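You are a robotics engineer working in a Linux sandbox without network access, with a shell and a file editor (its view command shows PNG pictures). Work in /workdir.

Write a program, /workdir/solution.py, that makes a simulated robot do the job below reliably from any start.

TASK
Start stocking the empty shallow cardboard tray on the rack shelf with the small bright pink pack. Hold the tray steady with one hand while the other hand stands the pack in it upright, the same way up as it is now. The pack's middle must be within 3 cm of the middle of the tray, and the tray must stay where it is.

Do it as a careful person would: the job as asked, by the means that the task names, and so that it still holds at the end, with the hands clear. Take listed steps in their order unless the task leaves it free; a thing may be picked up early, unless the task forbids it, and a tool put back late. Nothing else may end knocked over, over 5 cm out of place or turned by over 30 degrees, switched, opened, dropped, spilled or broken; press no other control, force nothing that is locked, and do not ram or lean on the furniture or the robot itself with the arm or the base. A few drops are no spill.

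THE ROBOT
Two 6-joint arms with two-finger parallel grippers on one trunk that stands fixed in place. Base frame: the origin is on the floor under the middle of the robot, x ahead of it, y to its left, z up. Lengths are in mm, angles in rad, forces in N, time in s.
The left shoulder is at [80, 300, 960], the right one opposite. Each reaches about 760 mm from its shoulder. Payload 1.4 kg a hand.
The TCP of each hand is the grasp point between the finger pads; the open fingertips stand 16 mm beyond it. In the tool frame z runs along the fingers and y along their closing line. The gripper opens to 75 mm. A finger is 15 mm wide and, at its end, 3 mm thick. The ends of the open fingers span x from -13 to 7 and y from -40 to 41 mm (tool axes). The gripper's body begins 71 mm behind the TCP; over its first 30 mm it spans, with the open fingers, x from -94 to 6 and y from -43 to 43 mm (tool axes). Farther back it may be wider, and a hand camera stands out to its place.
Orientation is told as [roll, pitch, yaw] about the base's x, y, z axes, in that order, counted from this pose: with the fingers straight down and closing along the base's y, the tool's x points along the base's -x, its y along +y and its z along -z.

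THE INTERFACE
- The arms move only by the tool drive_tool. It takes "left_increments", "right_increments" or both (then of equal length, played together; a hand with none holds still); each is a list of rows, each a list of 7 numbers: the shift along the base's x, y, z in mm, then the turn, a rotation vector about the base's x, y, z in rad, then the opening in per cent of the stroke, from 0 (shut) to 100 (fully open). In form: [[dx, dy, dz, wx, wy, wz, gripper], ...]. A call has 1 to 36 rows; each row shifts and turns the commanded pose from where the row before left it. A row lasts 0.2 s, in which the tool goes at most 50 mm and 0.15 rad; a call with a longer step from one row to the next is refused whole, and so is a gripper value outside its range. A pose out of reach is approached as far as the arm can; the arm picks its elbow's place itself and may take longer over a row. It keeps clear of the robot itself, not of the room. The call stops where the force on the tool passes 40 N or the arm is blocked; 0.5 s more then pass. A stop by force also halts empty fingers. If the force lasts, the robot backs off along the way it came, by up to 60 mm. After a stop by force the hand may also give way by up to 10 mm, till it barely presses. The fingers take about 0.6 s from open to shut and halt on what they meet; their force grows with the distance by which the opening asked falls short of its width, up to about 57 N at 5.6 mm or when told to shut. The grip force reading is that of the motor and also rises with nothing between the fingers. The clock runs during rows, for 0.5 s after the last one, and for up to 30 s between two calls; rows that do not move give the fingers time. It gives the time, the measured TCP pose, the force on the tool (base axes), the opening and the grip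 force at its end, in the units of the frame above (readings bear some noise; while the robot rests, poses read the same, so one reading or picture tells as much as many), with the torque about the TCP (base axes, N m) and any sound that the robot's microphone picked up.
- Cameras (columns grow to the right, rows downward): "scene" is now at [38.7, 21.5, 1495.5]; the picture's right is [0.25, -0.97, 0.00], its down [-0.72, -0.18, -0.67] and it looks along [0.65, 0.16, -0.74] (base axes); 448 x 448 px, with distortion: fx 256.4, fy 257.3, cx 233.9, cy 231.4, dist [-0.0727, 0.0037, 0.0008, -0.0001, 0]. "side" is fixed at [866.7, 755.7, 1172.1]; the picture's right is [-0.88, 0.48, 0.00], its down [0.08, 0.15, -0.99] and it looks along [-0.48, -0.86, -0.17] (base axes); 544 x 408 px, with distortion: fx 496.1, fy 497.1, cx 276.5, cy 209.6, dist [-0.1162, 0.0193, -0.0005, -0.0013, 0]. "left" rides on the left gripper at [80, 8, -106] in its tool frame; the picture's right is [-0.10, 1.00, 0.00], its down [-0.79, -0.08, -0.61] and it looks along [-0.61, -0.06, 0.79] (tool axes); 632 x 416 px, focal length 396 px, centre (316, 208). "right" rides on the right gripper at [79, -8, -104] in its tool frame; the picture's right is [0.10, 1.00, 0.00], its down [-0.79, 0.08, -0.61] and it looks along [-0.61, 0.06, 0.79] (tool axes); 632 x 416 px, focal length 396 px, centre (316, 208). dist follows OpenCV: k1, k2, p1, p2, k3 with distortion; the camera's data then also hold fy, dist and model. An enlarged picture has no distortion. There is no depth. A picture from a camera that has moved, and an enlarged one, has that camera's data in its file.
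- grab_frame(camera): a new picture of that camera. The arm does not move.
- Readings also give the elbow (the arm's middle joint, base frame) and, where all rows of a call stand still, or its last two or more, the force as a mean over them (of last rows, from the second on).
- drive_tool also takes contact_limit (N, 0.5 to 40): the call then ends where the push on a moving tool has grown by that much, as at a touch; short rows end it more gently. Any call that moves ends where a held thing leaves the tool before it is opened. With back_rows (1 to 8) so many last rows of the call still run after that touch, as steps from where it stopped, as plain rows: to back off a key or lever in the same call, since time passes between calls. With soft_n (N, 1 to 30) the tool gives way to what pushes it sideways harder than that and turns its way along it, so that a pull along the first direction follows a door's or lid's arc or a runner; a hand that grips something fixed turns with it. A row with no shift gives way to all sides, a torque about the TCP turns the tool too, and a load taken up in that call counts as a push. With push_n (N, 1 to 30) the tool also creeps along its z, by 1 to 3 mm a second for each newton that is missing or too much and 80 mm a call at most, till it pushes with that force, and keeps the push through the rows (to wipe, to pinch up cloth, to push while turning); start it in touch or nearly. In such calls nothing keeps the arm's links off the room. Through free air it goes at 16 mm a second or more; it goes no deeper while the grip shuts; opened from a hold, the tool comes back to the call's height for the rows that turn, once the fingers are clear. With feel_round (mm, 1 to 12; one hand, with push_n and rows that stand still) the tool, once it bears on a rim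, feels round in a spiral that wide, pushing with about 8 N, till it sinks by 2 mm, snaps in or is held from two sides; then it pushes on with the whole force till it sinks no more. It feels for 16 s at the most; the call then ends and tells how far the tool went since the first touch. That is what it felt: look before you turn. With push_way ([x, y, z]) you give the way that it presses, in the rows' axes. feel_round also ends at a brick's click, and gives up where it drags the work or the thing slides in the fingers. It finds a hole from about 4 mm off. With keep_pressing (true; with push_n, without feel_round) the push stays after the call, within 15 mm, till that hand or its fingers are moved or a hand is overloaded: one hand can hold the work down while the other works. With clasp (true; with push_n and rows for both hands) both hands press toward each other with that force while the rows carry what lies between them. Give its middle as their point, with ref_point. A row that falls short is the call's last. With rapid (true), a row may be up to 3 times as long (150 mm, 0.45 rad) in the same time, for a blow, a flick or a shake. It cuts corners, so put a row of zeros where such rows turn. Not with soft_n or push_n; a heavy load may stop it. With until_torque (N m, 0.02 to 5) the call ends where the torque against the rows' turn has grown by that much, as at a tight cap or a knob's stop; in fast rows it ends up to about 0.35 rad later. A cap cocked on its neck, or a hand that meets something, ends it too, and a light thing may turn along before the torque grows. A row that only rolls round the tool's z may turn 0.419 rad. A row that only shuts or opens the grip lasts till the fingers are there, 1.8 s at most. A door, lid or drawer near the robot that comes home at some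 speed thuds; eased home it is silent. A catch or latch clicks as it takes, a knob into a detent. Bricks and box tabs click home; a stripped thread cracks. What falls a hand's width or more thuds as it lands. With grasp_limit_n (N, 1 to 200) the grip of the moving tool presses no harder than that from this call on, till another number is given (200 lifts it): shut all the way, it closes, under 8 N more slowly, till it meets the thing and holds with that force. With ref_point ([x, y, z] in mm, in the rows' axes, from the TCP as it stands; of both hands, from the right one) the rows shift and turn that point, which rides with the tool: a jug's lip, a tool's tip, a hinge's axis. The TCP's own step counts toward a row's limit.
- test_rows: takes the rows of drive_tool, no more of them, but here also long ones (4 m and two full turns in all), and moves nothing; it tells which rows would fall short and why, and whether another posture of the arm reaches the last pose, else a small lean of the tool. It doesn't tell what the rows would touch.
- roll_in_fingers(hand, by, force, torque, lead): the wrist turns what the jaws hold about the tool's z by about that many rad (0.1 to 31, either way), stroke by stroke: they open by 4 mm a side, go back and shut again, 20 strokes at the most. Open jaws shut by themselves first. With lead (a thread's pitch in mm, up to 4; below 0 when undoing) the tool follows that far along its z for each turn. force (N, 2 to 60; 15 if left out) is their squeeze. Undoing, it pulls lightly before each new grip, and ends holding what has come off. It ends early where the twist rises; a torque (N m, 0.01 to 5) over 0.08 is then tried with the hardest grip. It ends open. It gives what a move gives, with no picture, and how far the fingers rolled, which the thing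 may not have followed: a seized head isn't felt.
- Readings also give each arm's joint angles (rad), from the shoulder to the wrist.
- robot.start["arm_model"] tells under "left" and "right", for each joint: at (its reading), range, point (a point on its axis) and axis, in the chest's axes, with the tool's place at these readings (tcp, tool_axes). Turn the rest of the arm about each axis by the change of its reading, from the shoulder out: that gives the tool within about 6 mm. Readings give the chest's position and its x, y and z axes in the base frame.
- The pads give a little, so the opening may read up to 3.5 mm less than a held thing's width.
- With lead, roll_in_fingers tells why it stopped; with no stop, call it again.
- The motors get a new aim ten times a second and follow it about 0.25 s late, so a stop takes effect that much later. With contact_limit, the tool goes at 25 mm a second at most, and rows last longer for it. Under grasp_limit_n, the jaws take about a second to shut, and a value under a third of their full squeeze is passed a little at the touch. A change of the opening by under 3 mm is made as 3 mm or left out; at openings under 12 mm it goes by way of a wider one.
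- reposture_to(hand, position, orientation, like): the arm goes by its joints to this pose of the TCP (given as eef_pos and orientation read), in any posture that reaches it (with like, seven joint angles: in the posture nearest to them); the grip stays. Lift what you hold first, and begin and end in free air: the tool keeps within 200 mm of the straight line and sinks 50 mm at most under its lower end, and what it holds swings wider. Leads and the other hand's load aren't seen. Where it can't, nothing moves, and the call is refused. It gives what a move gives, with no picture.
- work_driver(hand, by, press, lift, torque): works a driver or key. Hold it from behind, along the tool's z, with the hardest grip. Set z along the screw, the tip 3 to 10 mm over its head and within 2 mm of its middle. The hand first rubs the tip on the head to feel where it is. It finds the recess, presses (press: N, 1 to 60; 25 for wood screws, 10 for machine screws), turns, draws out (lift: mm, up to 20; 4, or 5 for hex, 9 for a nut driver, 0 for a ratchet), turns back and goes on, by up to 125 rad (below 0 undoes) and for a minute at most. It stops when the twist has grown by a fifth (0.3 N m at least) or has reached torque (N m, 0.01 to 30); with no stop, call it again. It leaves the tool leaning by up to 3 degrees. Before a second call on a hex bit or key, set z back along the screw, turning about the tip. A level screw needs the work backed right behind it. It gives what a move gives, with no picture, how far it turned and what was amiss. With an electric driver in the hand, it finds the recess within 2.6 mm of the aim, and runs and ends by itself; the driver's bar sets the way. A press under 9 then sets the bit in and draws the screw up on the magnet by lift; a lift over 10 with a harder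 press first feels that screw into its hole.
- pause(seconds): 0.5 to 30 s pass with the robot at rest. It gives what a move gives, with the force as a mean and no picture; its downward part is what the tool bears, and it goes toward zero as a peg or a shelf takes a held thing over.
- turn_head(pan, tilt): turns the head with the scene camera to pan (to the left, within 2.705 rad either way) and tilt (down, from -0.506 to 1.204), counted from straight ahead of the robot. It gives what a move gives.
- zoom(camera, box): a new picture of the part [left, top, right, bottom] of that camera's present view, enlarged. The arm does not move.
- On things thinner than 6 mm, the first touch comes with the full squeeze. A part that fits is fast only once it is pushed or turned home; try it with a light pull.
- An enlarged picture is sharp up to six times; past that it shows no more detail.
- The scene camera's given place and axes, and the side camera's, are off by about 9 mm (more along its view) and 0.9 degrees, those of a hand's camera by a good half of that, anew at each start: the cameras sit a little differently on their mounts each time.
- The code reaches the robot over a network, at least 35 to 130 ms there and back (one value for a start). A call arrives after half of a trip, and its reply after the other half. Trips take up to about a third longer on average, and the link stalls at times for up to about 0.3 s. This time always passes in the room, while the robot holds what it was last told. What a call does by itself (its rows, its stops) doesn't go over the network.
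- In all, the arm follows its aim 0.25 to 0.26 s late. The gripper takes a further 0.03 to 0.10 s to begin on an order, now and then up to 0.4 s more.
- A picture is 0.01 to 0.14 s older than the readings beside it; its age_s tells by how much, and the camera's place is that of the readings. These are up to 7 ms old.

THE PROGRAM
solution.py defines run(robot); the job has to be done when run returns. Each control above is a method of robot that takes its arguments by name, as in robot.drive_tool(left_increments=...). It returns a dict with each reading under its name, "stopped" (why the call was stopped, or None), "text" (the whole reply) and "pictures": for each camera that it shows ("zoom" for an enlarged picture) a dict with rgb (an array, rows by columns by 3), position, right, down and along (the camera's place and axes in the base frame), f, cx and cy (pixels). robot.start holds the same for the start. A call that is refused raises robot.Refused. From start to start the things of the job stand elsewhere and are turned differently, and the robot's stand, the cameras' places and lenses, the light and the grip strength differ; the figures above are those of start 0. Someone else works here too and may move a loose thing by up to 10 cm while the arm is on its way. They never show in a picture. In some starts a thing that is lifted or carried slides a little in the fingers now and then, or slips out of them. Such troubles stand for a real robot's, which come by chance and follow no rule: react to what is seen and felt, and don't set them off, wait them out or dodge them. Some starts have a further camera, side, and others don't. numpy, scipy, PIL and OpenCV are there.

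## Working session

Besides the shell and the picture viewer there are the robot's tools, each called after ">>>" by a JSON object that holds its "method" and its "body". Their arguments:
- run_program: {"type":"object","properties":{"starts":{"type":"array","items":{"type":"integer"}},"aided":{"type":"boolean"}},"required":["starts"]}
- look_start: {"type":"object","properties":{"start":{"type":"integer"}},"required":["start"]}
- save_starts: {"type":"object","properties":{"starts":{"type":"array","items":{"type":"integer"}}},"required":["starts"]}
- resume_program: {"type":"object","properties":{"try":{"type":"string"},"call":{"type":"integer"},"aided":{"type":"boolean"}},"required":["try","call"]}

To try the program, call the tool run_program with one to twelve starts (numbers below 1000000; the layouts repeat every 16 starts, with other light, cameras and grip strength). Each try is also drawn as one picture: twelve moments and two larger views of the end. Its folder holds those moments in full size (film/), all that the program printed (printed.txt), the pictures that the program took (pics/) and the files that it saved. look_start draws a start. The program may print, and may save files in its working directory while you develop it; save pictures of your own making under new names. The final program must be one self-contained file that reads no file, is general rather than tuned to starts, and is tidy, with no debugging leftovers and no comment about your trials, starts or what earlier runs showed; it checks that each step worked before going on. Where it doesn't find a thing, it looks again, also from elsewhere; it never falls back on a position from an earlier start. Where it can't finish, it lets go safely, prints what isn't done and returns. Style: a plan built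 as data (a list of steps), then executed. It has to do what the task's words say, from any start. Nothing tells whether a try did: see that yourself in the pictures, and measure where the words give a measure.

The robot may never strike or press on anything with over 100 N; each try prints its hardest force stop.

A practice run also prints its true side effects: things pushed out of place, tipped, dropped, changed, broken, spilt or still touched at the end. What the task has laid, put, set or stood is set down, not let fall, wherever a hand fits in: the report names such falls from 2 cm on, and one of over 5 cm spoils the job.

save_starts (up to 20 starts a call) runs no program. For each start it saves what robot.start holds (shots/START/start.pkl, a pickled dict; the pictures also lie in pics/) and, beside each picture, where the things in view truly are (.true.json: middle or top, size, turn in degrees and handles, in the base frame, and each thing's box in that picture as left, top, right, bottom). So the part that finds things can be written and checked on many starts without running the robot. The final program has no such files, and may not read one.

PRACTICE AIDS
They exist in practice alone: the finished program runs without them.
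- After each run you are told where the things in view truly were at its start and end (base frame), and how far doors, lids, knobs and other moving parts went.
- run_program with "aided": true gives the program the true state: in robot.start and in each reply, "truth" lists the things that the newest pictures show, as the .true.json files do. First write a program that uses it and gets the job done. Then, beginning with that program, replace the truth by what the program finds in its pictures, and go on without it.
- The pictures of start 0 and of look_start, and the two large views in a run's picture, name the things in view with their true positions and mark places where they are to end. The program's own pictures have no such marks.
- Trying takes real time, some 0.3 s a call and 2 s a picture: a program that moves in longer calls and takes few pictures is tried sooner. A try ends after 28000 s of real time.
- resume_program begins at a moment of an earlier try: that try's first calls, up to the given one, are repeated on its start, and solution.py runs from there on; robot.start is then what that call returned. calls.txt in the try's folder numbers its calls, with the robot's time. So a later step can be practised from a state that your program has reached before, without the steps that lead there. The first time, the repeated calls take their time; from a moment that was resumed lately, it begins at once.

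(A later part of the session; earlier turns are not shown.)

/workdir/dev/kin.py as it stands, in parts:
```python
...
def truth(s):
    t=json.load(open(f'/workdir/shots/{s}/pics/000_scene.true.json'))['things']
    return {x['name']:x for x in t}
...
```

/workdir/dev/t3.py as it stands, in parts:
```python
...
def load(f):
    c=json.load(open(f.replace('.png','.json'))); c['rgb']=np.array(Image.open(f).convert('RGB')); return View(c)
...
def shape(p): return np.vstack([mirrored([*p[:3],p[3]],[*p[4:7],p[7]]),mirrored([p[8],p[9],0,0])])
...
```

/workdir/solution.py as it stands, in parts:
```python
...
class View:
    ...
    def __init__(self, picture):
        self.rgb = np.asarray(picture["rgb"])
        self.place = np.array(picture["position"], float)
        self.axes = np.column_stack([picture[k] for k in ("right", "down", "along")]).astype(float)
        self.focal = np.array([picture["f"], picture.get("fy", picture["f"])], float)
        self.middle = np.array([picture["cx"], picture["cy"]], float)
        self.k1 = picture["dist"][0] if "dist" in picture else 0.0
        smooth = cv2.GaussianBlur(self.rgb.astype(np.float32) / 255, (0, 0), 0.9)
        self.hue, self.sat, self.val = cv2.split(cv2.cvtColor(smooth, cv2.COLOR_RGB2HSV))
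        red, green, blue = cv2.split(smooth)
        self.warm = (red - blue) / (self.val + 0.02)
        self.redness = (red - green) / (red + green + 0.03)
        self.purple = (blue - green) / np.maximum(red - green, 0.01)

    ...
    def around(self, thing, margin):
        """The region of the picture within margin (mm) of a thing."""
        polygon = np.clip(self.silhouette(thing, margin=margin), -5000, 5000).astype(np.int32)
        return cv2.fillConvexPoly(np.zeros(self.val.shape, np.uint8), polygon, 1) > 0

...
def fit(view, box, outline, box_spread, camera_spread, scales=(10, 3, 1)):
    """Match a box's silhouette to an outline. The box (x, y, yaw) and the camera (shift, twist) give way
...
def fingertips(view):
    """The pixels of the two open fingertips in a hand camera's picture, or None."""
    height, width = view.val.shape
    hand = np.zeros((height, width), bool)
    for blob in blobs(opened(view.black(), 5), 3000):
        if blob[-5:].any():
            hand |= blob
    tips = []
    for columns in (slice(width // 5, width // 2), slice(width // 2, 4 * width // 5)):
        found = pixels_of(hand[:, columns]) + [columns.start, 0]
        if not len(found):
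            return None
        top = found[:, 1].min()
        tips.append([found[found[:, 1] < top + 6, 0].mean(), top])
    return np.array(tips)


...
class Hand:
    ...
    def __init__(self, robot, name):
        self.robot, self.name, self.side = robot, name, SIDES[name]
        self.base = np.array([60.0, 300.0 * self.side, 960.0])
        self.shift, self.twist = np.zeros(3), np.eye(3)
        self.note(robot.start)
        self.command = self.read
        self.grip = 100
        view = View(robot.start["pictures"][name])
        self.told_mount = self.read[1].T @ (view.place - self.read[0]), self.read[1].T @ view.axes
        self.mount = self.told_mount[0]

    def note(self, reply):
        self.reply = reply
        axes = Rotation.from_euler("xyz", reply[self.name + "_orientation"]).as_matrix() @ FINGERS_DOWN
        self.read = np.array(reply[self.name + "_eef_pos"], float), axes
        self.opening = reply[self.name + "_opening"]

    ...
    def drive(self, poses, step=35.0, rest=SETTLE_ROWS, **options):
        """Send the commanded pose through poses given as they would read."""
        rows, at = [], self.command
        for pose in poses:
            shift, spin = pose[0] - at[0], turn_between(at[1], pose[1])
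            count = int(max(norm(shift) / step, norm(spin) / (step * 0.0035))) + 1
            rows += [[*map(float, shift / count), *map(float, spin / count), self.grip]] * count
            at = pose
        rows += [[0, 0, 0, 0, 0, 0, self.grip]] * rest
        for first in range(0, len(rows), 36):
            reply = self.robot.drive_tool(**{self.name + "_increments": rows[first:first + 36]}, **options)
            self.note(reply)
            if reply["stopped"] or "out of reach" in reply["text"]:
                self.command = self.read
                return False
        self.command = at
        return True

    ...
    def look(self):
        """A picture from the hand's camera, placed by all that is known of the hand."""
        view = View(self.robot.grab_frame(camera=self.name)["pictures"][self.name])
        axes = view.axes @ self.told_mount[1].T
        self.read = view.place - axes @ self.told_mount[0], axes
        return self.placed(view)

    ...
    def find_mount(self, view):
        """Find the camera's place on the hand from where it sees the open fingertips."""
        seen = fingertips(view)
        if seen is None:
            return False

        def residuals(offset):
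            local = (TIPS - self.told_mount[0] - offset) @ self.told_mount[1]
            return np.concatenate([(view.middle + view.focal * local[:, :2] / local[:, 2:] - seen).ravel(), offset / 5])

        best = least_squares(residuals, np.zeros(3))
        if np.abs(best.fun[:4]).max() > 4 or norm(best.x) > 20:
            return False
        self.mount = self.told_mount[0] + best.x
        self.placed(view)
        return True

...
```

View /workdir/dev/m.png

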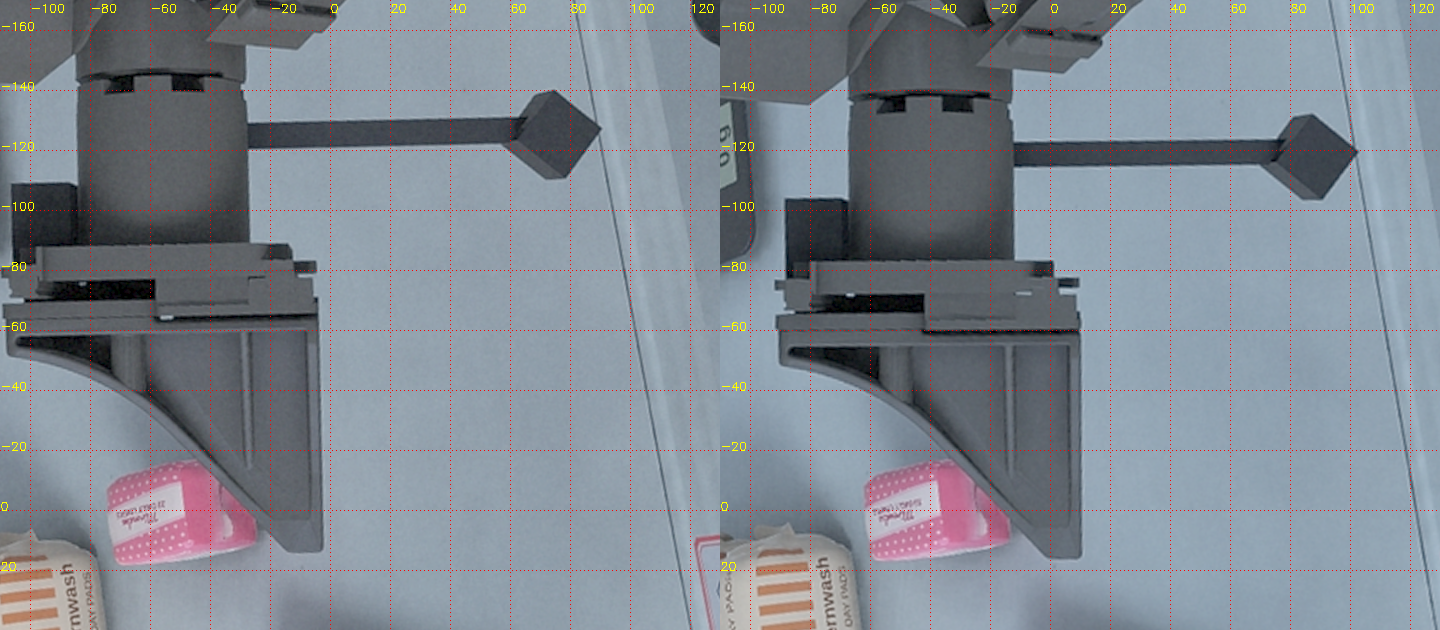

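```bash
cd /workdir
cd dev; cat > main.py <<'E'
"""Stand the small pink pack in the middle of the cardboard tray while the other hand holds the tray.

The head camera finds both things; each hand's camera lines that hand up with them. A pack that is too far away
or lies across the arm is first pinched, drawn nearer and turned. Lengths are in mm and angles in rad.
A pose is (x, y, z, azimuth, pitch): the jaws close along a level line, and the fingers lean by pitch from
straight down toward azimuth.
"""
from collections import namedtuple
from itertools import product

import cv2
import numpy as np
from scipy.optimize import least_squares
from scipy.spatial.transform import Rotation

rad, norm = np.radians, np.linalg.norm

SHELF_Z = 872.0
TRAY = np.array([300.0, 160.0, 30.0])
TRAY_WALL, TRAY_FLOOR = 3.0, 4.0
PACK = np.array([73.0, 52.0, 59.0])
STROKE = 75.0
ROUNDS = 8

UP = np.array([0.0, 0.0, 1.0])
SIDES = {"left": 1, "right": -1}
CORNERS = np.array(list(product((-1.0, 1.0), repeat=3)))
RING = np.array([[np.cos(a), np.sin(a)] for a in np.arange(16) * np.pi / 8])


class Trouble(Exception):
    """A step did not work out."""


def require(condition, complaint):
    if not condition:
        raise Trouble(complaint)


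# ------------------------------------------------------------------ geometry
def turn(vector):
    return cv2.Rodrigues(np.asarray(vector, float))[0]


def turn_between(a, b):
    return Rotation.from_matrix(b @ a.T).as_rotvec()


def heading(angle):
    return np.stack([np.cos(angle), np.sin(angle), np.zeros_like(angle)], -1)


def wrap(angle, period=2 * np.pi):
    return (angle + period / 2) % period - period / 2


def dot(a, b):
    return (a * b).sum(-1)


def grid(*ranges):
    return [values.ravel() for values in np.meshgrid(*ranges, indexing="ij")]


def poses_of(place, azimuth, pitch):
    return np.stack(np.broadcast_arrays(*np.moveaxis(place, -1, 0), azimuth, pitch), -1)


def tool_axes(pose):
    ahead, pitch = heading(pose[..., 3]), pose[..., 4:]
    x = -np.cos(pitch) * ahead - np.sin(pitch) * UP
    z = np.sin(pitch) * ahead - np.cos(pitch) * UP
    return np.stack([x, np.cross(z, x), z], -1)


def backed(pose, back, up, lean=0.0):
    """The pose drawn back against its azimuth and raised."""
    offset = -np.asarray(back)[..., None] * heading(pose[..., 3]) + np.asarray(up)[..., None] * UP
    return poses_of(pose[..., :3] + offset, pose[..., 3], pose[..., 4] + lean)


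def path(*poses, count=4):
    """Poses along straight legs through the given ones, on a new axis before the last."""
    poses = np.broadcast_arrays(*poses)
    legs = [a + (b - a) * k / count for a, b in zip(poses, poses[1:]) for k in range(count)]
    return np.stack(legs + [poses[-1]], -2)


def mirrored(*balls):
    return np.unique([[*(corner * ball[:3]), ball[3]] for ball in balls for corner in CORNERS], axis=0)


class Thing:
    """A thing that stands level. Its shape is the hull of some balls (x, y, z, radius) about its middle."""

    def __init__(self, size, balls, x, y, yaw, foot=SHELF_Z):
        self.size, self.balls, self.yaw, self.foot = size, balls, yaw, foot
        self.centre = np.array([x, y, foot + size[2] / 2])
        self.axes = turn(yaw * UP)

    def moved(self, dx, dy, dyaw, foot=None):
        x, y, _ = self.centre
        return Thing(self.size, self.balls, x + dx, y + dy, self.yaw + dyaw, foot or self.foot)

    def beside(self, points):
        """The level distance of points from the thing's footprint; below zero within it."""
        q = np.abs((points - self.centre) @ self.axes)[..., :2] - self.size[:2] / 2
        return norm(np.maximum(q, 0), axis=-1) + np.minimum(q.max(-1), 0)

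    def above(self, points):
        return np.maximum(points[..., 2] - self.foot - self.size[2], 0)


TRAY_BALLS = mirrored([*TRAY / 2, 0.0])
PACK_BALLS = mirrored([28.0, 19.4, 23.4, 6.8], [41.0, 14.0, 0.0, 0.0])


def room(tray, points, radii):
    """How far balls stay from the shelf and from the tray's floor and walls, at the least."""
    beside = tray.beside(points)
    wall = np.hypot(np.maximum(np.abs(beside + TRAY_WALL / 2) - TRAY_WALL / 2, 0), tray.above(points))
    floor = points[..., 2] - SHELF_Z - TRAY_FLOOR * (beside < 0)
    return (np.minimum(wall, floor) - radii).min(-1)


# ------------------------------------------------------------------ pictures
def disc(size):
    return cv2.getStructuringElement(cv2.MORPH_ELLIPSE, (size, size))


def opened(mask, size):
    return cv2.morphologyEx(mask.astype(np.uint8), cv2.MORPH_OPEN, disc(size)) > 0


def grown(mask, size):
    return cv2.dilate(mask.astype(np.uint8), disc(size)) > 0


def blobs(mask, least):
    """The connected parts of a mask with at least so many pixels, the largest first."""
    count, labels, stats, _ = cv2.connectedComponentsWithStats(mask.astype(np.uint8))
    areas = stats[:, cv2.CC_STAT_AREA]
    return [labels == k for k in sorted(range(1, count), key=lambda k: -areas[k]) if areas[k] >= least]


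def pixels_of(mask):
    return np.argwhere(mask)[:, ::-1].astype(float)


def filled(shape, points):
    hull = cv2.convexHull(np.clip(points, -5000, 5000).round().astype(np.int32))
    return cv2.fillConvexPoly(np.zeros(shape, np.uint8), hull, 1) > 0


def outside(polygon, points):
    """The signed distance of points from a convex polygon."""
    edges = np.roll(polygon, -1, 0) - polygon
    normals = np.column_stack([edges[:, 1], -edges[:, 0]]) / np.maximum(norm(edges, axis=1), 1e-9)[:, None]
    return (points @ normals.T - dot(polygon, normals)).max(1)


Match = namedtuple("Match", "thing shift twist met")


class View:
    """A picture, its camera and its colours."""

    def __init__(self, picture):
        self.place = np.array(picture["position"], float)
        self.axes = np.column_stack([picture[key] for key in ("right", "down", "along")]).astype(float)
        self.focal = np.array([picture["f"], picture.get("fy", picture["f"])], float)
        self.middle = np.array([picture["cx"], picture["cy"]], float)
        self.barrel = picture["dist"][0] if "dist" in picture else 0.0

        smooth = cv2.GaussianBlur(np.asarray(picture["rgb"], np.float32) / 255, (0, 0), 0.9)
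        red, green, blue = cv2.split(smooth)
        hue, saturation, self.value = cv2.split(cv2.cvtColor(smooth, cv2.COLOR_RGB2HSV))
        self.shape, light = self.value.shape, np.percentile(self.value, 75)
        warmth = (red - blue) / (self.value + 0.02)
        self.redness = (red - green) / (red + green + 0.03)
        self.purple = (blue - green) / np.maximum(red - green, 0.01)
        self.brown = opened((hue > 18) & (hue < 60) & (warmth > 0.18) & (self.value > 0.07), 3)
        self.pink = (self.redness > 0.2) & (self.purple > 0.2) & (self.purple < 0.8) & (self.value > 0.5 * light)
        self.border = np.pad(np.zeros(np.subtract(self.shape, 6), bool), 3, constant_values=True)
        self.black = opened((self.value < 0.45 * light) & (warmth < 0.15) & (saturation < 0.5), 5)
        self.hands = np.zeros(self.shape, bool)
        for blob in blobs(self.black, 1000):
            if (blob & self.border).any():
                self.hands |= blob

    def project(self, points, shift=(0, 0, 0), twist=(0, 0, 0)):
        local = (points - self.place - shift) @ (turn(twist) @ self.axes)
        depth = np.maximum(local[..., 2:], 5.0)
        flat = local[..., :2] / depth
        return self.middle + self.focal * flat * (1 + self.barrel * dot(flat, flat)[..., None]), depth

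    def on_level(self, pixels, z):
        flat = (np.atleast_2d(pixels) - self.middle) / self.focal
        flat = flat / (1 + self.barrel * dot(flat, flat)[:, None])
        rays = np.column_stack([flat, np.ones(len(flat))]) @ self.axes.T
        return self.place + rays * (z - self.place[2]) / np.minimum(rays[:, 2:], -1e-3)

    def silhouette(self, thing, shift=(0, 0, 0), twist=(0, 0, 0), margin=0.0):
        pixels, depth = self.project(thing.centre + thing.balls[:, :3] @ thing.axes.T, shift, twist)
        radii = (thing.balls[:, 3:] + margin) * self.focal[0] / depth
        if radii.any():
            pixels = (pixels[:, None] + RING * radii[:, None]).reshape(-1, 2)
        return pixels[cv2.convexHull(pixels.astype(np.float32), returnPoints=False)[:, 0]]

    def around(self, thing, margin):
        """The region of the picture within margin (mm) of a thing."""
        return filled(self.shape, self.silhouette(thing, margin=margin))

    def tray_mask(self, tray):
        parts = blobs(self.brown & self.around(tray, 40), 600)
        return np.any(parts, 0) if parts else None

    def pack_mask(self, region):
        """The pack's hull within a region. Dark red, which is less purple and less bright, is left out."""
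        seed = self.pink & region
        if seed.sum() < 60:
            return None
        seed &= self.value >= np.percentile(self.value[seed], 60)
        mask = region & (self.redness > 0.06) & (self.purple > np.median(self.purple[seed]) - 0.12)
        mask &= self.value > 0.25 * np.median(self.value[seed])
        parts = [blob for blob in blobs(opened(mask, 5), 30) if (blob & seed).sum() > 0.02 * seed.sum()]
        return filled(self.shape, pixels_of(mask & grown(np.any(parts, 0), 5))) if parts else None

    def outline(self, mask, hidden=False):
        """Points on a mask's edge where neither a hand nor the picture's border cuts the thing off."""
        contours = cv2.findContours(mask.astype(np.uint8), cv2.RETR_EXTERNAL, cv2.CHAIN_APPROX_NONE)[0]
        points = np.concatenate(contours)[:, 0]
        points = points[~(grown(self.hands | hidden, 13) | self.border)[points[:, 1], points[:, 0]]]
        return points[::len(points) // 200 + 1].astype(float)

    def match(self, thing, mask, scales, thing_spread=(0, 0, 0), camera_spread=(0,) * 6, hidden=False):
        """Fit a thing's silhouette to a mask, from coarse to fine scales (px). The thing (x, y, yaw) and the
        camera (shift, twist) give way by their spreads. met is the share of the outline that the fit meets."""
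        outline = [] if mask is None else self.outline(mask, hidden)
        if len(outline) < 30:
            return Match(thing, np.zeros(3), np.zeros(3), 0.0)
        spread = np.concatenate([thing_spread, camera_spread])
        loose = spread > 0

        def unpack(x):
            values = np.zeros(9)
            values[loose] = x * spread[loose]
            return thing.moved(*values[:3]), values[3:6], values[6:]

        def misses(x):
            return outside(self.silhouette(*unpack(x)), outline) + 0.5

        def residuals(x, scale):
            miss = misses(x) / scale
            return np.concatenate([np.sign(miss) * np.sqrt(np.log1p(miss ** 2) * 150 / len(miss)), x])

        x = np.zeros(loose.sum())
        for scale in scales:
            x = least_squares(residuals, x, args=(scale,), max_nfev=25).x
        return Match(*unpack(x), np.mean(np.exp(-0.5 * (misses(x) / (2 * scales[-1])) ** 2)))

    def fingertips(self):
        """The pixels of the two open fingertips in a hand camera's picture, or None."""
        width = self.shape[1]
        fingers = [blob for blob in blobs(self.hands, 3000) if blob[-3:].any()]
        tips = []
        for start, stop in ((width // 5, width // 2), (width // 2, 4 * width // 5)):
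            found = pixels_of(np.any(fingers, 0)[:, start:stop]) + [start, 0] if fingers else []
            if not len(found):
                return None
            top = found[:, 1].min()
            tips.append([found[found[:, 1] < top + 6, 0].mean(), top])
        return np.array(tips)


class Head:
    """The head camera. Its height and tilt are put right by the tray, which lies level and has a known size."""

    def __init__(self, robot):
        self.robot, self.gaze = robot, None
        self.shift, self.twist = np.zeros(3), np.zeros(3)

    def placed(self, picture):
        view = View(picture)
        view.place, view.axes = view.place + self.shift, turn(self.twist) @ view.axes
        return view

    def wide(self, gaze):
        if gaze != self.gaze:
            self.robot.turn_head(pan=gaze[0], tilt=gaze[1])
            self.gaze = gaze
        return self.placed(self.robot.grab_frame(camera="scene")["pictures"]["scene"])

    def close(self, wide, thing, margin):
        pixels, limit = wide.silhouette(thing, margin=margin), np.array(wide.shape[::-1])
        low, high = pixels.min(0), pixels.max(0)
        half = np.clip((high - low).max() / 2, limit.max() / 12, limit.min() / 2)
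        middle = np.clip((low + high) / 2, half, limit - half)
        box = [int(value) for value in (*(middle - half), *(middle + half))]
        return self.placed(self.robot.zoom(camera="scene", box=box)["pictures"]["zoom"])

    def find_tray(self, wide, level):
        best, best_overlap = None, 0.6
        for blob in blobs(wide.brown, 600)[:8]:
            spots = wide.on_level(pixels_of(blob), SHELF_Z + TRAY[2] / 2)[:, :2]
            (x, y), sides, angle = cv2.minAreaRect(spots.astype(np.float32))
            if not (200 < x < 1000 and abs(y) < 700 and 150 < max(sides) < 450):
                continue
            for yaw in (rad(angle), rad(angle + 90)):
                tray = wide.match(Thing(TRAY, TRAY_BALLS, x, y, yaw), blob, (8, 2), (60, 60, 0.4)).thing
                expected = wide.around(tray, 0) & ~wide.hands
                overlap = (expected & blob).sum() / (expected | blob).sum()
                if overlap > best_overlap:
                    best, best_overlap = tray, overlap
        if best is None:
            return None
        view = self.close(wide, best, 20)
        camera = np.array([3, 3, 10, 0.007, 0.007, 0]) * level
        found = view.match(best, view.tray_mask(best), (8, 3, 1), (20, 20, 0.1), camera)
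        if found.met < 0.6:
            return None
        self.shift, self.twist = self.shift + found.shift, self.twist + found.twist
        wide.place, wide.axes = wide.place + found.shift, turn(found.twist) @ wide.axes
        return found.thing

    def find_pack(self, wide, tray):
        for blob in blobs(grown(wide.pink & (wide.purple > 0.3), 5), 80)[:4]:
            middle = wide.on_level(pixels_of(blob).mean(0), SHELF_Z + PACK[2] / 2)[0]
            if not (200 < middle[0] < 1100 and abs(middle[1]) < 700):
                continue
            guess = Thing(PACK, PACK_BALLS, *middle[:2], 0.0, SHELF_Z + TRAY_FLOOR * (tray.beside(middle) < 0))
            view = self.close(wide, guess, 30)
            mask = view.pack_mask(view.around(guess, 30))
            fits = [view.match(guess.moved(0, 0, yaw), mask, (10, 2.5), (30, 30, 0.5)) for yaw in rad(range(0, 180, 30))]
            found = max(fits, key=lambda fit: fit.met)
            if found.met > 0.6:
                return found.thing
        return None


# ------------------------------------------------------------------ the arms
UPPER_ARM, FOREARM, WRIST_LINK = 264.0, 252.2, 74.0
WRIST_IN_TOOL = np.array([-43.6, 0.0, -166.5])
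FINGERTIPS = np.array([[5.0, -38.5, 16.0], [5.0, 38.5, 16.0]])
FINGER_BALLS = np.array([[3.5, 39.5, 13, 3], [-2, 39.5, 13, 3], [2, 42, -2, 5], [0, 45, -18, 7], [-2, 48, -36, 10],
                         [-4, 52, -58, 14], [-45, 52, -55, 16], [-84, 46, -62, 12]])
BODY_BALLS = np.array([[-44, 0, -95, 48], [-44, 0, -166, 42], [-100, 0, -166, 40], [15, 0, -118, 8], [35, 0, -118, 8],
                       [55, 0, -118, 8]], float)
CAMERA_BLOCK = np.array([84.0, 8.0, -118.0])


class Hand:
    """One arm. Its true pose is its reading plus the shift and twist that its camera has found."""

    def __init__(self, robot, name):
        self.robot, self.name, self.side = robot, name, SIDES[name]
        self.base = np.array([60.0, 300.0 * self.side, 960.0])
        self.parked = np.array([240.0, 460.0 * self.side, SHELF_Z + 160, rad(42) * self.side, rad(3)])
        self.shift, self.twist = np.zeros(3), np.eye(3)
        self.note(robot.start)
        self.command, self.grip = self.read, STROKE
        view = View(robot.start["pictures"][name])
        self.told_lens = self.read[1].T @ (view.place - self.read[0])
        self.lens, self.lens_axes = self.told_lens, self.read[1].T @ view.axes
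        block = CAMERA_BLOCK * [1, self.side, 1] + 5.5 * CORNERS @ self.lens_axes.T
        self.balls = np.vstack([FINGER_BALLS, FINGER_BALLS * [1, -1, 1, 1], BODY_BALLS, np.c_[block, np.full(8, 6.0)]])

    # what the arm can do
    def bearing(self, point):
        return np.arctan2(point[..., 1] - self.base[1], point[..., 0] - self.base[0])

    def as_read(self, pose):
        return pose[..., :3] - self.shift, tool_axes(pose) @ self.twist.T

    def posture(self, pose):
        """For poses: the reach that is left (mm; below zero out of reach), the elbow and the forearm's end."""
        place, axes = self.as_read(pose)
        wrist, along = place + axes @ WRIST_IN_TOOL, axes[..., 2]
        ahead = heading(self.bearing(wrist))
        shoulder = self.base + 20 * ahead

        def direction(angle):
            return np.sin(angle)[..., None] * ahead + np.cos(angle)[..., None] * UP

        link = np.arctan2(dot(along, ahead), along[..., 2]) % (2 * np.pi)
        span = wrist - WRIST_LINK * direction(link) - shoulder
        stretch = norm(span, axis=-1)
        bend = np.arccos(np.clip((stretch ** 2 - UPPER_ARM ** 2 - FOREARM ** 2) / (2 * UPPER_ARM * FOREARM), -1, 1))
        upper = np.arctan2(dot(span, ahead), span[..., 2]) - bend * FOREARM / (UPPER_ARM + FOREARM)
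        roll = np.arccos(np.clip(dot(direction(link + np.pi / 2), axes[..., 0]), -1, 1))
        swing = np.arcsin(np.clip(np.abs(dot(along, np.cross(UP, ahead))), 0, 1))
        joints = [1.48 - np.abs(link - upper - bend - 0.243), 1.4 - swing, 1.95 - roll, 2.7 - bend]
        left = np.minimum(UPPER_ARM + FOREARM - 3 - stretch, 200 * np.min(joints, 0))
        return left, shoulder + UPPER_ARM * direction(upper), shoulder + span

    def reach(self, pose):
        return self.posture(pose)[0]

    def body(self, pose):
        """The open hand as balls: their middles at the poses, and their radii."""
        return pose[..., None, :3] + self.balls[:, :3] @ np.swapaxes(tool_axes(pose), -1, -2), self.balls[:, 3]

    def limb(self, pose):
        """The hand and the forearm as balls."""
        (points, radii), (_, elbow, end) = self.body(pose), self.posture(pose)
        return np.concatenate([points, path(elbow, end)], -2), np.r_[radii, np.full(5, 45.0)]

    # moving
    def note(self, reply):
        axes = Rotation.from_euler("xyz", reply[self.name + "_orientation"]).as_matrix() @ np.diag([-1, 1, -1])
        self.read = np.array(reply[self.name + "_eef_pos"], float), axes
        self.opening = reply[self.name + "_opening"]

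    @property
    def pose(self):
        _, closing, along = (self.read[1] @ self.twist).T
        azimuth = np.arctan2(-closing[0], closing[1])
        return poses_of(self.read[0] + self.shift, azimuth, np.arctan2(along @ heading(azimuth), -along[2]))

    def drive(self, stations, rest, **options):
        """Take the command through stations (place, axes; as they would read), one row each."""
        rows, percent = [], float(100 * self.grip / STROKE)
        for (place, axes), (next_place, next_axes) in zip([self.command] + stations, stations):
            shift, spin = next_place - place, turn_between(axes, next_axes)
            count = int(max(norm(shift) / 48, norm(spin) / 0.145)) + 1
            rows += [[*map(float, shift / count), *map(float, spin / count), percent]] * count
        rows += [[0.0] * 6 + [percent]] * rest
        for first in range(0, len(rows), 36):
            reply = self.robot.drive_tool(**{self.name + "_increments": rows[first:first + 36]}, **options)
            self.note(reply)
            if reply["stopped"] or "out of reach" in reply["text"]:
                self.command = self.read
                raise Trouble(f"the {self.name} hand did not get through: {reply['stopped'] or 'out of reach'}")
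        self.command = stations[-1]

    def go(self, *poses, step=35.0):
        """Move through poses along straight legs, by about step (mm) a row."""
        legs, at = [], self.pose
        for pose in poses:
            count = int(max(norm(pose[:3] - at[:3]), 300 * norm(pose[3:] - at[3:])) / step) + 1
            legs += list(path(at, pose, count=count)[1:])
            at = pose
        self.drive([self.as_read(pose) for pose in legs], rest=2)

    def settle(self, pose, within=2.0):
        """Make up for the joints' friction until the hand has got to the pose."""
        place, axes = self.as_read(pose)
        for gain in (0.9, 0.9, 0.8, 0.7, 0.7, 0.7):
            shift, spin = place - self.read[0], turn_between(self.read[1], axes)
            if norm(shift) < within and norm(spin) < 0.007 * within:
                return
            self.drive([(self.command[0] + gain * shift, turn(gain * spin) @ self.command[1])], rest=1)
        require(norm(place - self.read[0]) < 8, f"the {self.name} hand does not get to its place")

    def set_grip(self, opening, force=15):
        self.grip = opening
        self.drive([self.command], rest=3, grasp_limit_n=force)

    # seeing
    def look(self):
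        """A picture from the hand's camera, placed by all that is known of the hand."""
        view = View(self.robot.grab_frame(camera=self.name)["pictures"][self.name])
        axes = view.axes @ self.lens_axes.T
        self.read = view.place - axes @ self.told_lens, axes
        return self.placed(view)

    def placed(self, view):
        axes = self.read[1] @ self.twist
        view.place, view.axes = self.read[0] + self.shift + axes @ self.lens, axes @ self.lens_axes
        return view

    def find_lens(self, view):
        """Find the camera's place on the hand from where it sees the open fingertips."""
        seen = view.fingertips()
        if seen is None:
            return False

        def residuals(offset):
            local = (FINGERTIPS - self.told_lens - offset) @ self.lens_axes
            return np.r_[(view.middle + view.focal * local[:, :2] / local[:, 2:] - seen).ravel(), offset / 5]

        best = least_squares(residuals, np.zeros(3))
        if np.abs(best.fun[:4]).max() > 4 or norm(best.x) > 22:
            return False
        self.lens = self.told_lens + best.x
        self.placed(view)
        return True

    def correct(self, view, found):
        """Take over that the camera was found shifted and twisted from its place in the view."""
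        axes = turn(found.twist) @ self.read[1] @ self.twist
        self.shift = view.place + found.shift - axes @ self.lens - self.read[0]
        self.twist = self.read[1].T @ axes


# ------------------------------------------------------------------ choosing poses
Grip = namedtuple("Grip", "hand look near at opening")
Step = namedtuple("Step", "name action arguments")
CARRY_HEIGHT = 44.0
DRAW_HEIGHT = 7.0
SQUARE_OPENING = 42.0


def short_of(value, wanted):
    """A cost that grows as value falls under wanted, and is infinite below zero."""
    return np.where(value < 0, np.inf, np.maximum(1 - value / wanted, 0) ** 2)


def way_cost(hand, tray, way, reach=12.0, clear=14.0):
    """The cost of ways (poses along the last axis but one) by their reach and the room they leave."""
    least = room(tray, *hand.body(way)).min(-1)
    return 1.5 * short_of(hand.reach(way).min(-1), reach) + 4 * short_of(least - 5, clear)


def approach(at, steep):
    """The pose to look from and the one from which the fingers move in."""
    lean = -np.clip(at[..., 4] - rad(40), 0, rad(12))
    return backed(at, 115.0, 65.0, lean), backed(at, np.where(steep, 32.0, 55.0), np.where(steep, 42.0, 28.0))


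def cheapest(costs, count):
    order = np.argsort(costs)[:count]
    return order[np.isfinite(costs[order])]


def square_poses(hand, centre, yaw, foot, askew, back, height, pitch):
    """Poses that take packs by their broad faces, and the cost of the grips as such."""
    bearing = hand.bearing(centre)
    place = centre * [1, 1, 0] + (foot + height)[..., None] * UP
    azimuth = bearing + wrap(yaw - bearing, np.pi)
    at = poses_of(place - back[..., None] * heading(azimuth), azimuth + askew, pitch)
    return at, (askew / rad(11)) ** 2 + (back / 12) ** 2 + ((height - 40) / 7) ** 2 + ((pitch - rad(35)) / rad(22)) ** 2


def square_grips(hand, pack, tray):
    """The grips by which the pack can be carried, the best first, each with its cost."""
    askew, back, height, pitch, steep = grid(rad([-14, -7, 0, 7, 14]), [3.0, 12.0], [40.0, 45.0],
                                             rad(np.arange(10, 58, 2)), [False, True])
    at, costs = square_poses(hand, pack.centre, pack.yaw, pack.foot, askew, back, height, pitch)
    look, near = approach(at, steep)
    costs = costs + 0.3 * steep + way_cost(hand, tray, path(look, near, at, lifted(hand, at, pack.foot)))
    return [(costs[k], Grip(hand, look[k], near[k], at[k], SQUARE_OPENING)) for k in cheapest(costs, 400)]


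def lifted(hand, at, foot):
    inward = -14 * heading(hand.bearing(at))
    return poses_of(at[..., :3] + inward + (SHELF_Z + CARRY_HEIGHT - foot) * UP, at[..., 3], at[..., 4])


def taken_along(at, pack, centre, spin):
    """Where the hand at pose at must go for the pack that it holds to turn by spin and get to centre."""
    x, y, z = np.moveaxis(at[..., :3] - pack.centre, -1, 0)
    offset = np.stack(np.broadcast_arrays(x * np.cos(spin) - y * np.sin(spin), x * np.sin(spin) + y * np.cos(spin), z), -1)
    return poses_of(centre + offset, at[..., 3] + spin, at[..., 4])


def over_tray(put):
    return backed(put, 0.0, CARRY_HEIGHT - TRAY_FLOOR)


def way_out(put):
    return backed(put, 30.0, 45.0), backed(put, 90.0, 100.0)


def put_poses(grip, pack, tray):
    """The poses in which a grip stands the pack in the tray's middle, the best first, each with its cost."""
    hand, swing = grip.hand, rad(np.arange(-60, 61, 10))
    centre = tray.centre * [1, 1, 0] + (SHELF_Z + TRAY_FLOOR + PACK[2] / 2) * UP
    put = taken_along(grip.at, pack, centre, hand.bearing(centre) + swing - grip.at[3])
    way = path(lifted(hand, grip.at, pack.foot), over_tray(put), put, *way_out(put))
    costs = (swing / rad(45)) ** 2 + way_cost(hand, tray, way, reach=20.0, clear=18.0)
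    return [(costs[k], put[k]) for k in cheapest(costs, 4)]


def tray_holds(hand, tray, pack):
    """The poses in which the hand pinches a wall of the tray, with their costs and ways."""
    wall, share, pitch = grid(np.arange(4), np.linspace(-1, 1, 7), rad(np.arange(8, 49, 5)))
    outward, bearing = tray.yaw + wall * np.pi / 2, hand.bearing(tray.centre)
    depth, length = TRAY[wall % 2] / 2 - TRAY_WALL / 2, TRAY[1 - wall % 2] / 2 - 40
    place = tray.centre + depth[:, None] * heading(outward) + (share * length)[:, None] * heading(outward + np.pi / 2)
    place[:, 2] = SHELF_Z + 12 + 16 * np.cos(pitch) + 6.5 * np.sin(pitch)
    bearing = hand.bearing(place)
    at = poses_of(place, bearing + wrap(outward + np.pi / 2 - bearing, np.pi), pitch)
    look, near = backed(at, 60.0, 80.0), backed(at, 8.0, 34.0)
    way = path(look, near, at, count=3)
    points, radii = hand.body(way)
    from_pack = (np.hypot(pack.beside(points), pack.above(points)) - radii).min((-1, -2))
    costs = way_cost(hand, tray, way, reach=25.0, clear=2.0) + 2 * short_of(from_pack - 15, 30.0)
    costs += 0.4 * share ** 2 + ((pitch - rad(22)) / rad(25)) ** 2 + ((at[:, 3] - bearing) / rad(70)) ** 2
    return [(costs[k], Grip(hand, look[k], near[k], at[k], 1.5)) for k in cheapest(costs, 120)]


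def arms_apart(holds, hand, way):
    """How far each of the holding arm's poses stays from the other arm on its way."""
    ours, our_radii = holds[0].hand.limb(np.array([hold.at for hold in holds]))
    theirs, their_radii = hand.limb(way)
    their_radii, theirs = np.tile(their_radii, len(way)), theirs.reshape(-1, 3)
    return np.array([(norm(points[:, None] - theirs, axis=-1) - our_radii[:, None] - their_radii).min() for points in ours])


def choose_stocking(hands, pack, tray):
    """The best grip, pose in the tray and hold of the tray that go together, or None."""
    best, best_cost = None, np.inf
    for hand, other in (hands, hands[::-1]):
        grips = square_grips(hand, pack, tray)
        holds = tray_holds(other, tray, pack) if grips else []
        carries, pitches = [], set()
        for grip_cost, grip in grips if holds else []:
            if grip.at[4] not in pitches:
                pitches.add(grip.at[4])
                carries += [(grip_cost + cost, grip, put) for cost, put in put_poses(grip, pack, tray)]
        for carry_cost, grip, put in sorted(carries, key=lambda carry: carry[0])[:10]:
            way = path(hand.parked, grip.look, grip.at, over_tray(put), put, way_out(put)[1], hand.parked, count=3)
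            apart = arms_apart([hold for _, hold in holds], hand, way)
            costs = carry_cost + np.array([cost for cost, _ in holds]) + 4 * short_of(apart - 15, 60.0)
            if costs.min() < best_cost:
                best, best_cost = (grip, put, holds[costs.argmin()][1]), costs.min()
    return best


def near_part(pack, azimuth):
    """For fingers that come along azimuth: how far ahead of the pack's middle and to its left their tips
    should be to have its near end or corner between them, and how wide that part is."""
    rim = (PACK_BALLS[PACK_BALLS[:, 3] > 0][:, None, :2] + RING * PACK_BALLS[:, 3].max()).reshape(-1, 2)
    rim = rim[cv2.convexHull(rim.astype(np.float32), returnPoints=False)[:, 0]]
    rim = path(rim, np.roll(rim, 1, 0), count=30).reshape(-1, 2) @ turn((pack.yaw - azimuth) * UP)[:2, :2].T
    for depth in np.arange(38, 15, -1):
        part = rim[rim[:, 0] < rim[:, 0].min() + depth, 1]
        if np.ptp(part) < 61:
            break
    return rim[:, 0].min() + depth, (part.min() + part.max()) / 2, np.ptp(part)


def pinches(hand, pack, tray):
    """The grips on the pack's near end or corner by which it can be drawn along, each with its cost."""
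    found = []
    for azimuth in hand.bearing(pack.centre) + rad(np.arange(-60, 61, 5)):
        askew = abs(wrap(pack.yaw - azimuth, np.pi))
        if askew > rad(54):
            continue
        ahead, left, width = near_part(pack, azimuth)
        shy, height, pitch, steep = grid([0.0, 5.0, 10.0], [40.0, 45.0, 50.0], rad(np.arange(10, 66, 2)), [False, True])
        place = pack.centre + (ahead - 14 - shy)[:, None] * heading(azimuth) + left * heading(azimuth + np.pi / 2)
        place[:, 2] = pack.foot + height
        at = poses_of(place, azimuth, pitch)
        look, near = approach(at, steep)
        costs = way_cost(hand, tray, path(look, near, at)) + 0.3 * steep + (shy / 6) ** 2 + ((height - 40) / 7) ** 2
        costs += (askew / rad(42)) ** 4 + ((pitch - rad(35)) / rad(22)) ** 2
        found += [(costs[k], Grip(hand, look[k], near[k], at[k], 0.72 * width - 0.8 * shy[k])) for k in cheapest(costs, 2)]
    return found


def choose_drawing(hands, pack, tray):
    """A pinch, and the way along which it takes the pack to where it can be gripped squarely; or None."""
    options = []
    for hand in hands:
        distance, direction, spin = grid([0.0, 25.0, 50.0, 75.0, 100.0], rad([-60, -30, 0, 30, 60]), rad(np.arange(-80, 81, 10)))
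        centre = pack.centre - distance[:, None] * heading(hand.bearing(pack.centre) + direction)
        at, costs = square_poses(hand, centre[:, None], pack.yaw + spin[:, None], pack.foot, 0.0, np.array(3.0),
                                 np.array(41.0), rad(np.arange(25, 58, 4)))
        afterwards = (costs + way_cost(hand, tray, path(approach(at, False)[1], at, count=2), 25.0, 22.0)).min(-1)
        rim = pack.balls[pack.balls[:, 2] <= 0, :3] @ pack.axes.T
        swept = taken_along(poses_of(pack.centre + rim, 0.0, 0.0), pack, centre[:, None], spin[:, None])[..., :3]
        free = np.abs(tray.beside(path(pack.centre + rim, swept))).min((-1, -2)) - 12
        worth = np.minimum(afterwards, 8 + hand_distance(hand, centre) / 30) + 2 * short_of(free, 30.0)
        worth += (distance / 110) ** 2 + (spin / rad(100)) ** 2 + (direction / rad(120)) ** 2 + 1.0 * (distance == 0)
        for cost, grip in sorted(pinches(hand, pack, tray), key=lambda pinch: pinch[0])[:12]:
            end = taken_along(grip.at, pack, centre, spin)
            first = backed(grip.at + 0.3 * (taken_along(grip.at, pack, centre, 0.0) - grip.at), 0.0, DRAW_HEIGHT)
            way = path(first, backed(end, 0.0, DRAW_HEIGHT), end, way_out(end)[0], count=5)
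            costs = cost + worth + way_cost(hand, tray, way, reach=6.0)
            options += [(costs[k], grip, first[k], end[k]) for k in cheapest(costs, 1)]
    return min(options, key=lambda option: option[0])[1:] if options else None


def hand_distance(hand, point):
    return norm((point - hand.base)[..., :2], axis=-1)
E
cat > plantest.py <<'E'
import sys, time, pickle, kin
from main import *
deg=np.degrees
def f(p): return f"({p[0]:.0f},{p[1]:.0f},h{p[2]-872:.0f} az{deg(p[3]):.0f} p{deg(p[4]):.0f})"
class Rb: start=pickle.load(open('../shots/0/start.pkl','rb'))
hands=[Hand(Rb,n) for n in SIDES]
def solve(pack,tray,tag,verbose=True):
    out=tag; 
    for k in range(4):
        t0=time.time(); c=choose_stocking(hands,pack,tray)
        if c:
            g,put,hold=c; h=g.hand
            ap=arms_apart([hold],h,path(g.at,over_tray(put),put))[0]
            out+=f" GRIP {h.name[0]} {f(g.at)} mis{deg(wrap(g.at[3]-pack.yaw,np.pi)):.0f} r{h.reach(g.at):.0f} c{room(tray,*h.body(path(g.near,g.at))).min():.0f} put az{deg(put[3]):.0f} c{room(tray,*h.body(put)):.0f} HOLD {f(hold.at)} apart{ap:.0f} [{time.time()-t0:.1f}s]"
            return k,out
        d=choose_drawing(hands,pack,tray)
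        if not d: return None,out+' STUCK'
        g,first,end=d; h=g.hand; sp=end[3]-g.at[3]; c=end[:3]+turn(sp*UP)@(pack.centre-g.at[:3])
        out+=f" PINCH {h.name[0]} {f(g.at)} mis{deg(wrap(g.at[3]-pack.yaw,np.pi)):.0f} r{h.reach(g.at):.0f} c{room(tray,*h.body(path(g.near,g.at))).min():.0f} o{g.opening:.0f} by{(c-pack.centre)[:2].round()} spin{deg(sp):.0f} [{time.time()-t0:.1f}s]\n     "
        pack=pack.moved(*(c-pack.centre)[:2],sp)
    return None,out+' LOOP'
def layout(s):
    t=kin.truth(s); a=t['cardboard tray']; b=t['liner pack']
    return Thing(PACK,PACK_BALLS,*b['centre'][:2],rad(b['yaw'])),Thing(TRAY,TRAY_BALLS,*a['centre'][:2],rad(a['yaw']))
if __name__=='__main__':
    for s in range(16): print(solve(*layout(s),f'{s:2d}')[1])
E
python3 plantest.py
```

```text
 0 GRIP r (703,-93,h40 az8 p54) mis7 r8 c27 put az51 c27 HOLD (595,179,h29 az-18 p28) apart28 [0.8s]
 1 PINCH r (649,-12,h40 az5 p52) mis26 r10 c20 o44 by[-45. -21.] spin30 [1.7s]
      GRIP r (624,-38,h40 az9 p56) mis0 r62 c24 put az36 c27 HOLD (537,329,h29 az7 p13) apart55 [1.0s]
 2 PINCH l (585,171,h40 az7 p34) mis2 r50 c24 o38 by[-7. 24.] spin-10 [1.7s]
      GRIP l (586,196,h40 az-5 p34) mis0 r59 c24 put az-21 c24 HOLD (336,135,h28 az80 p48) apart27 [0.4s]
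 3 GRIP l (620,-44,h40 az-36 p50) mis0 r12 c18 put az-57 c26 HOLD (387,-125,h29 az-17 p18) apart41 [1.2s]
 4 PINCH l (657,64,h40 az-48 p50) mis34 r10 c18 o43 by[-9. 74.] spin30 [1.1s]
      GRIP l (658,115,h40 az-52 p52) mis0 r20 c26 put az-52 c26 HOLD (297,3,h28 az96 p43) apart21 [0.9s]
 5 PINCH r (694,-53,h40 az42 p58) mis51 r9 c19 o43 by[-47. -59.] spin20 [1.4s]
      GRIP r (668,-98,h40 az11 p48) mis0 r19 c24 put az57 c26 HOLD (410,134,h28 az-24 p48) apart32 [0.9s]
 6 PINCH r (642,-105,h40 az50 p46) mis-32 r15 c19 o43 by[ -4. -25.] spin-50 [1.1s]
      GRIP r (646,-105,h40 az32 p44) mis0 r22 c25 put az39 c25 HOLD (527,88,h29 az-0 p23) apart56 [0.7s]
 7 GRIP l (590,15,h40 az2 p44) mis0 r22 c24 put az-37 c25 HOLD (448,-142,h29 az3 p23) apart31 [1.7s]
 8 PINCH l (647,100,h40 az-3 p42) mis-25 r10 c25 o44 by[-24.   8.] spin-20 [1.8s]
      PINCH l (632,112,h40 az-8 p38) mis-10 r13 c25 o41 by[-24.   8.] spin-10 [1.9s]
      GRIP l (619,121,h40 az-8 p36) mis0 r19 c24 put az-13 c24 HOLD (383,100,h28 az84 p48) apart23 [0.5s]
 9 PINCH l (654,75,h40 az-52 p50) mis51 r9 c26 o43 by[-46.  19.] spin50 [1.2s]
      GRIP l (619,72,h40 az-53 p44) mis0 r19 c25 put az-56 c25 HOLD (475,-126,h29 az2 p18) apart65 [0.9s]
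10 PINCH r (666,-55,h40 az6 p50) mis41 r10 c26 o43 by[-47. -18.] spin30 [1.5s]
      GRIP r (644,-77,h40 az-5 p48) mis0 r20 c26 put az49 c26 HOLD (450,166,h29 az16 p13) apart58 [1.2s]
11 GRIP r (487,-141,h40 az-43 p42) mis14 r88 c25 put az48 c25 HOLD (429,156,h28 az-6 p48) apart22 [1.4s]
12 PINCH r (731,-107,h45 az17 p60) mis-29 r8 c19 o43 by[-72. -21.] spin-10 [1.0s]
      GRIP r (680,-116,h40 az36 p52) mis0 r21 c26 put az48 c25 HOLD (493,185,h29 az12 p13) apart59 [0.9s]
13 GRIP r (661,-133,h40 az1 p46) mis0 r24 c25 put az50 c24 HOLD (554,236,h29 az-1 p18) apart59 [0.8s]
14 GRIP l (592,-124,h40 az-22 p56) mis7 r6 c16 put az-32 c23 HOLD (470,-322,h29 az2 p13) apart55 [1.4s]
15 GRIP l (620,1,h40 az-22 p46) mis0 r17 c25 put az-58 c25 HOLD (436,-153,h29 az5 p23) apart43 [1.6s]
```

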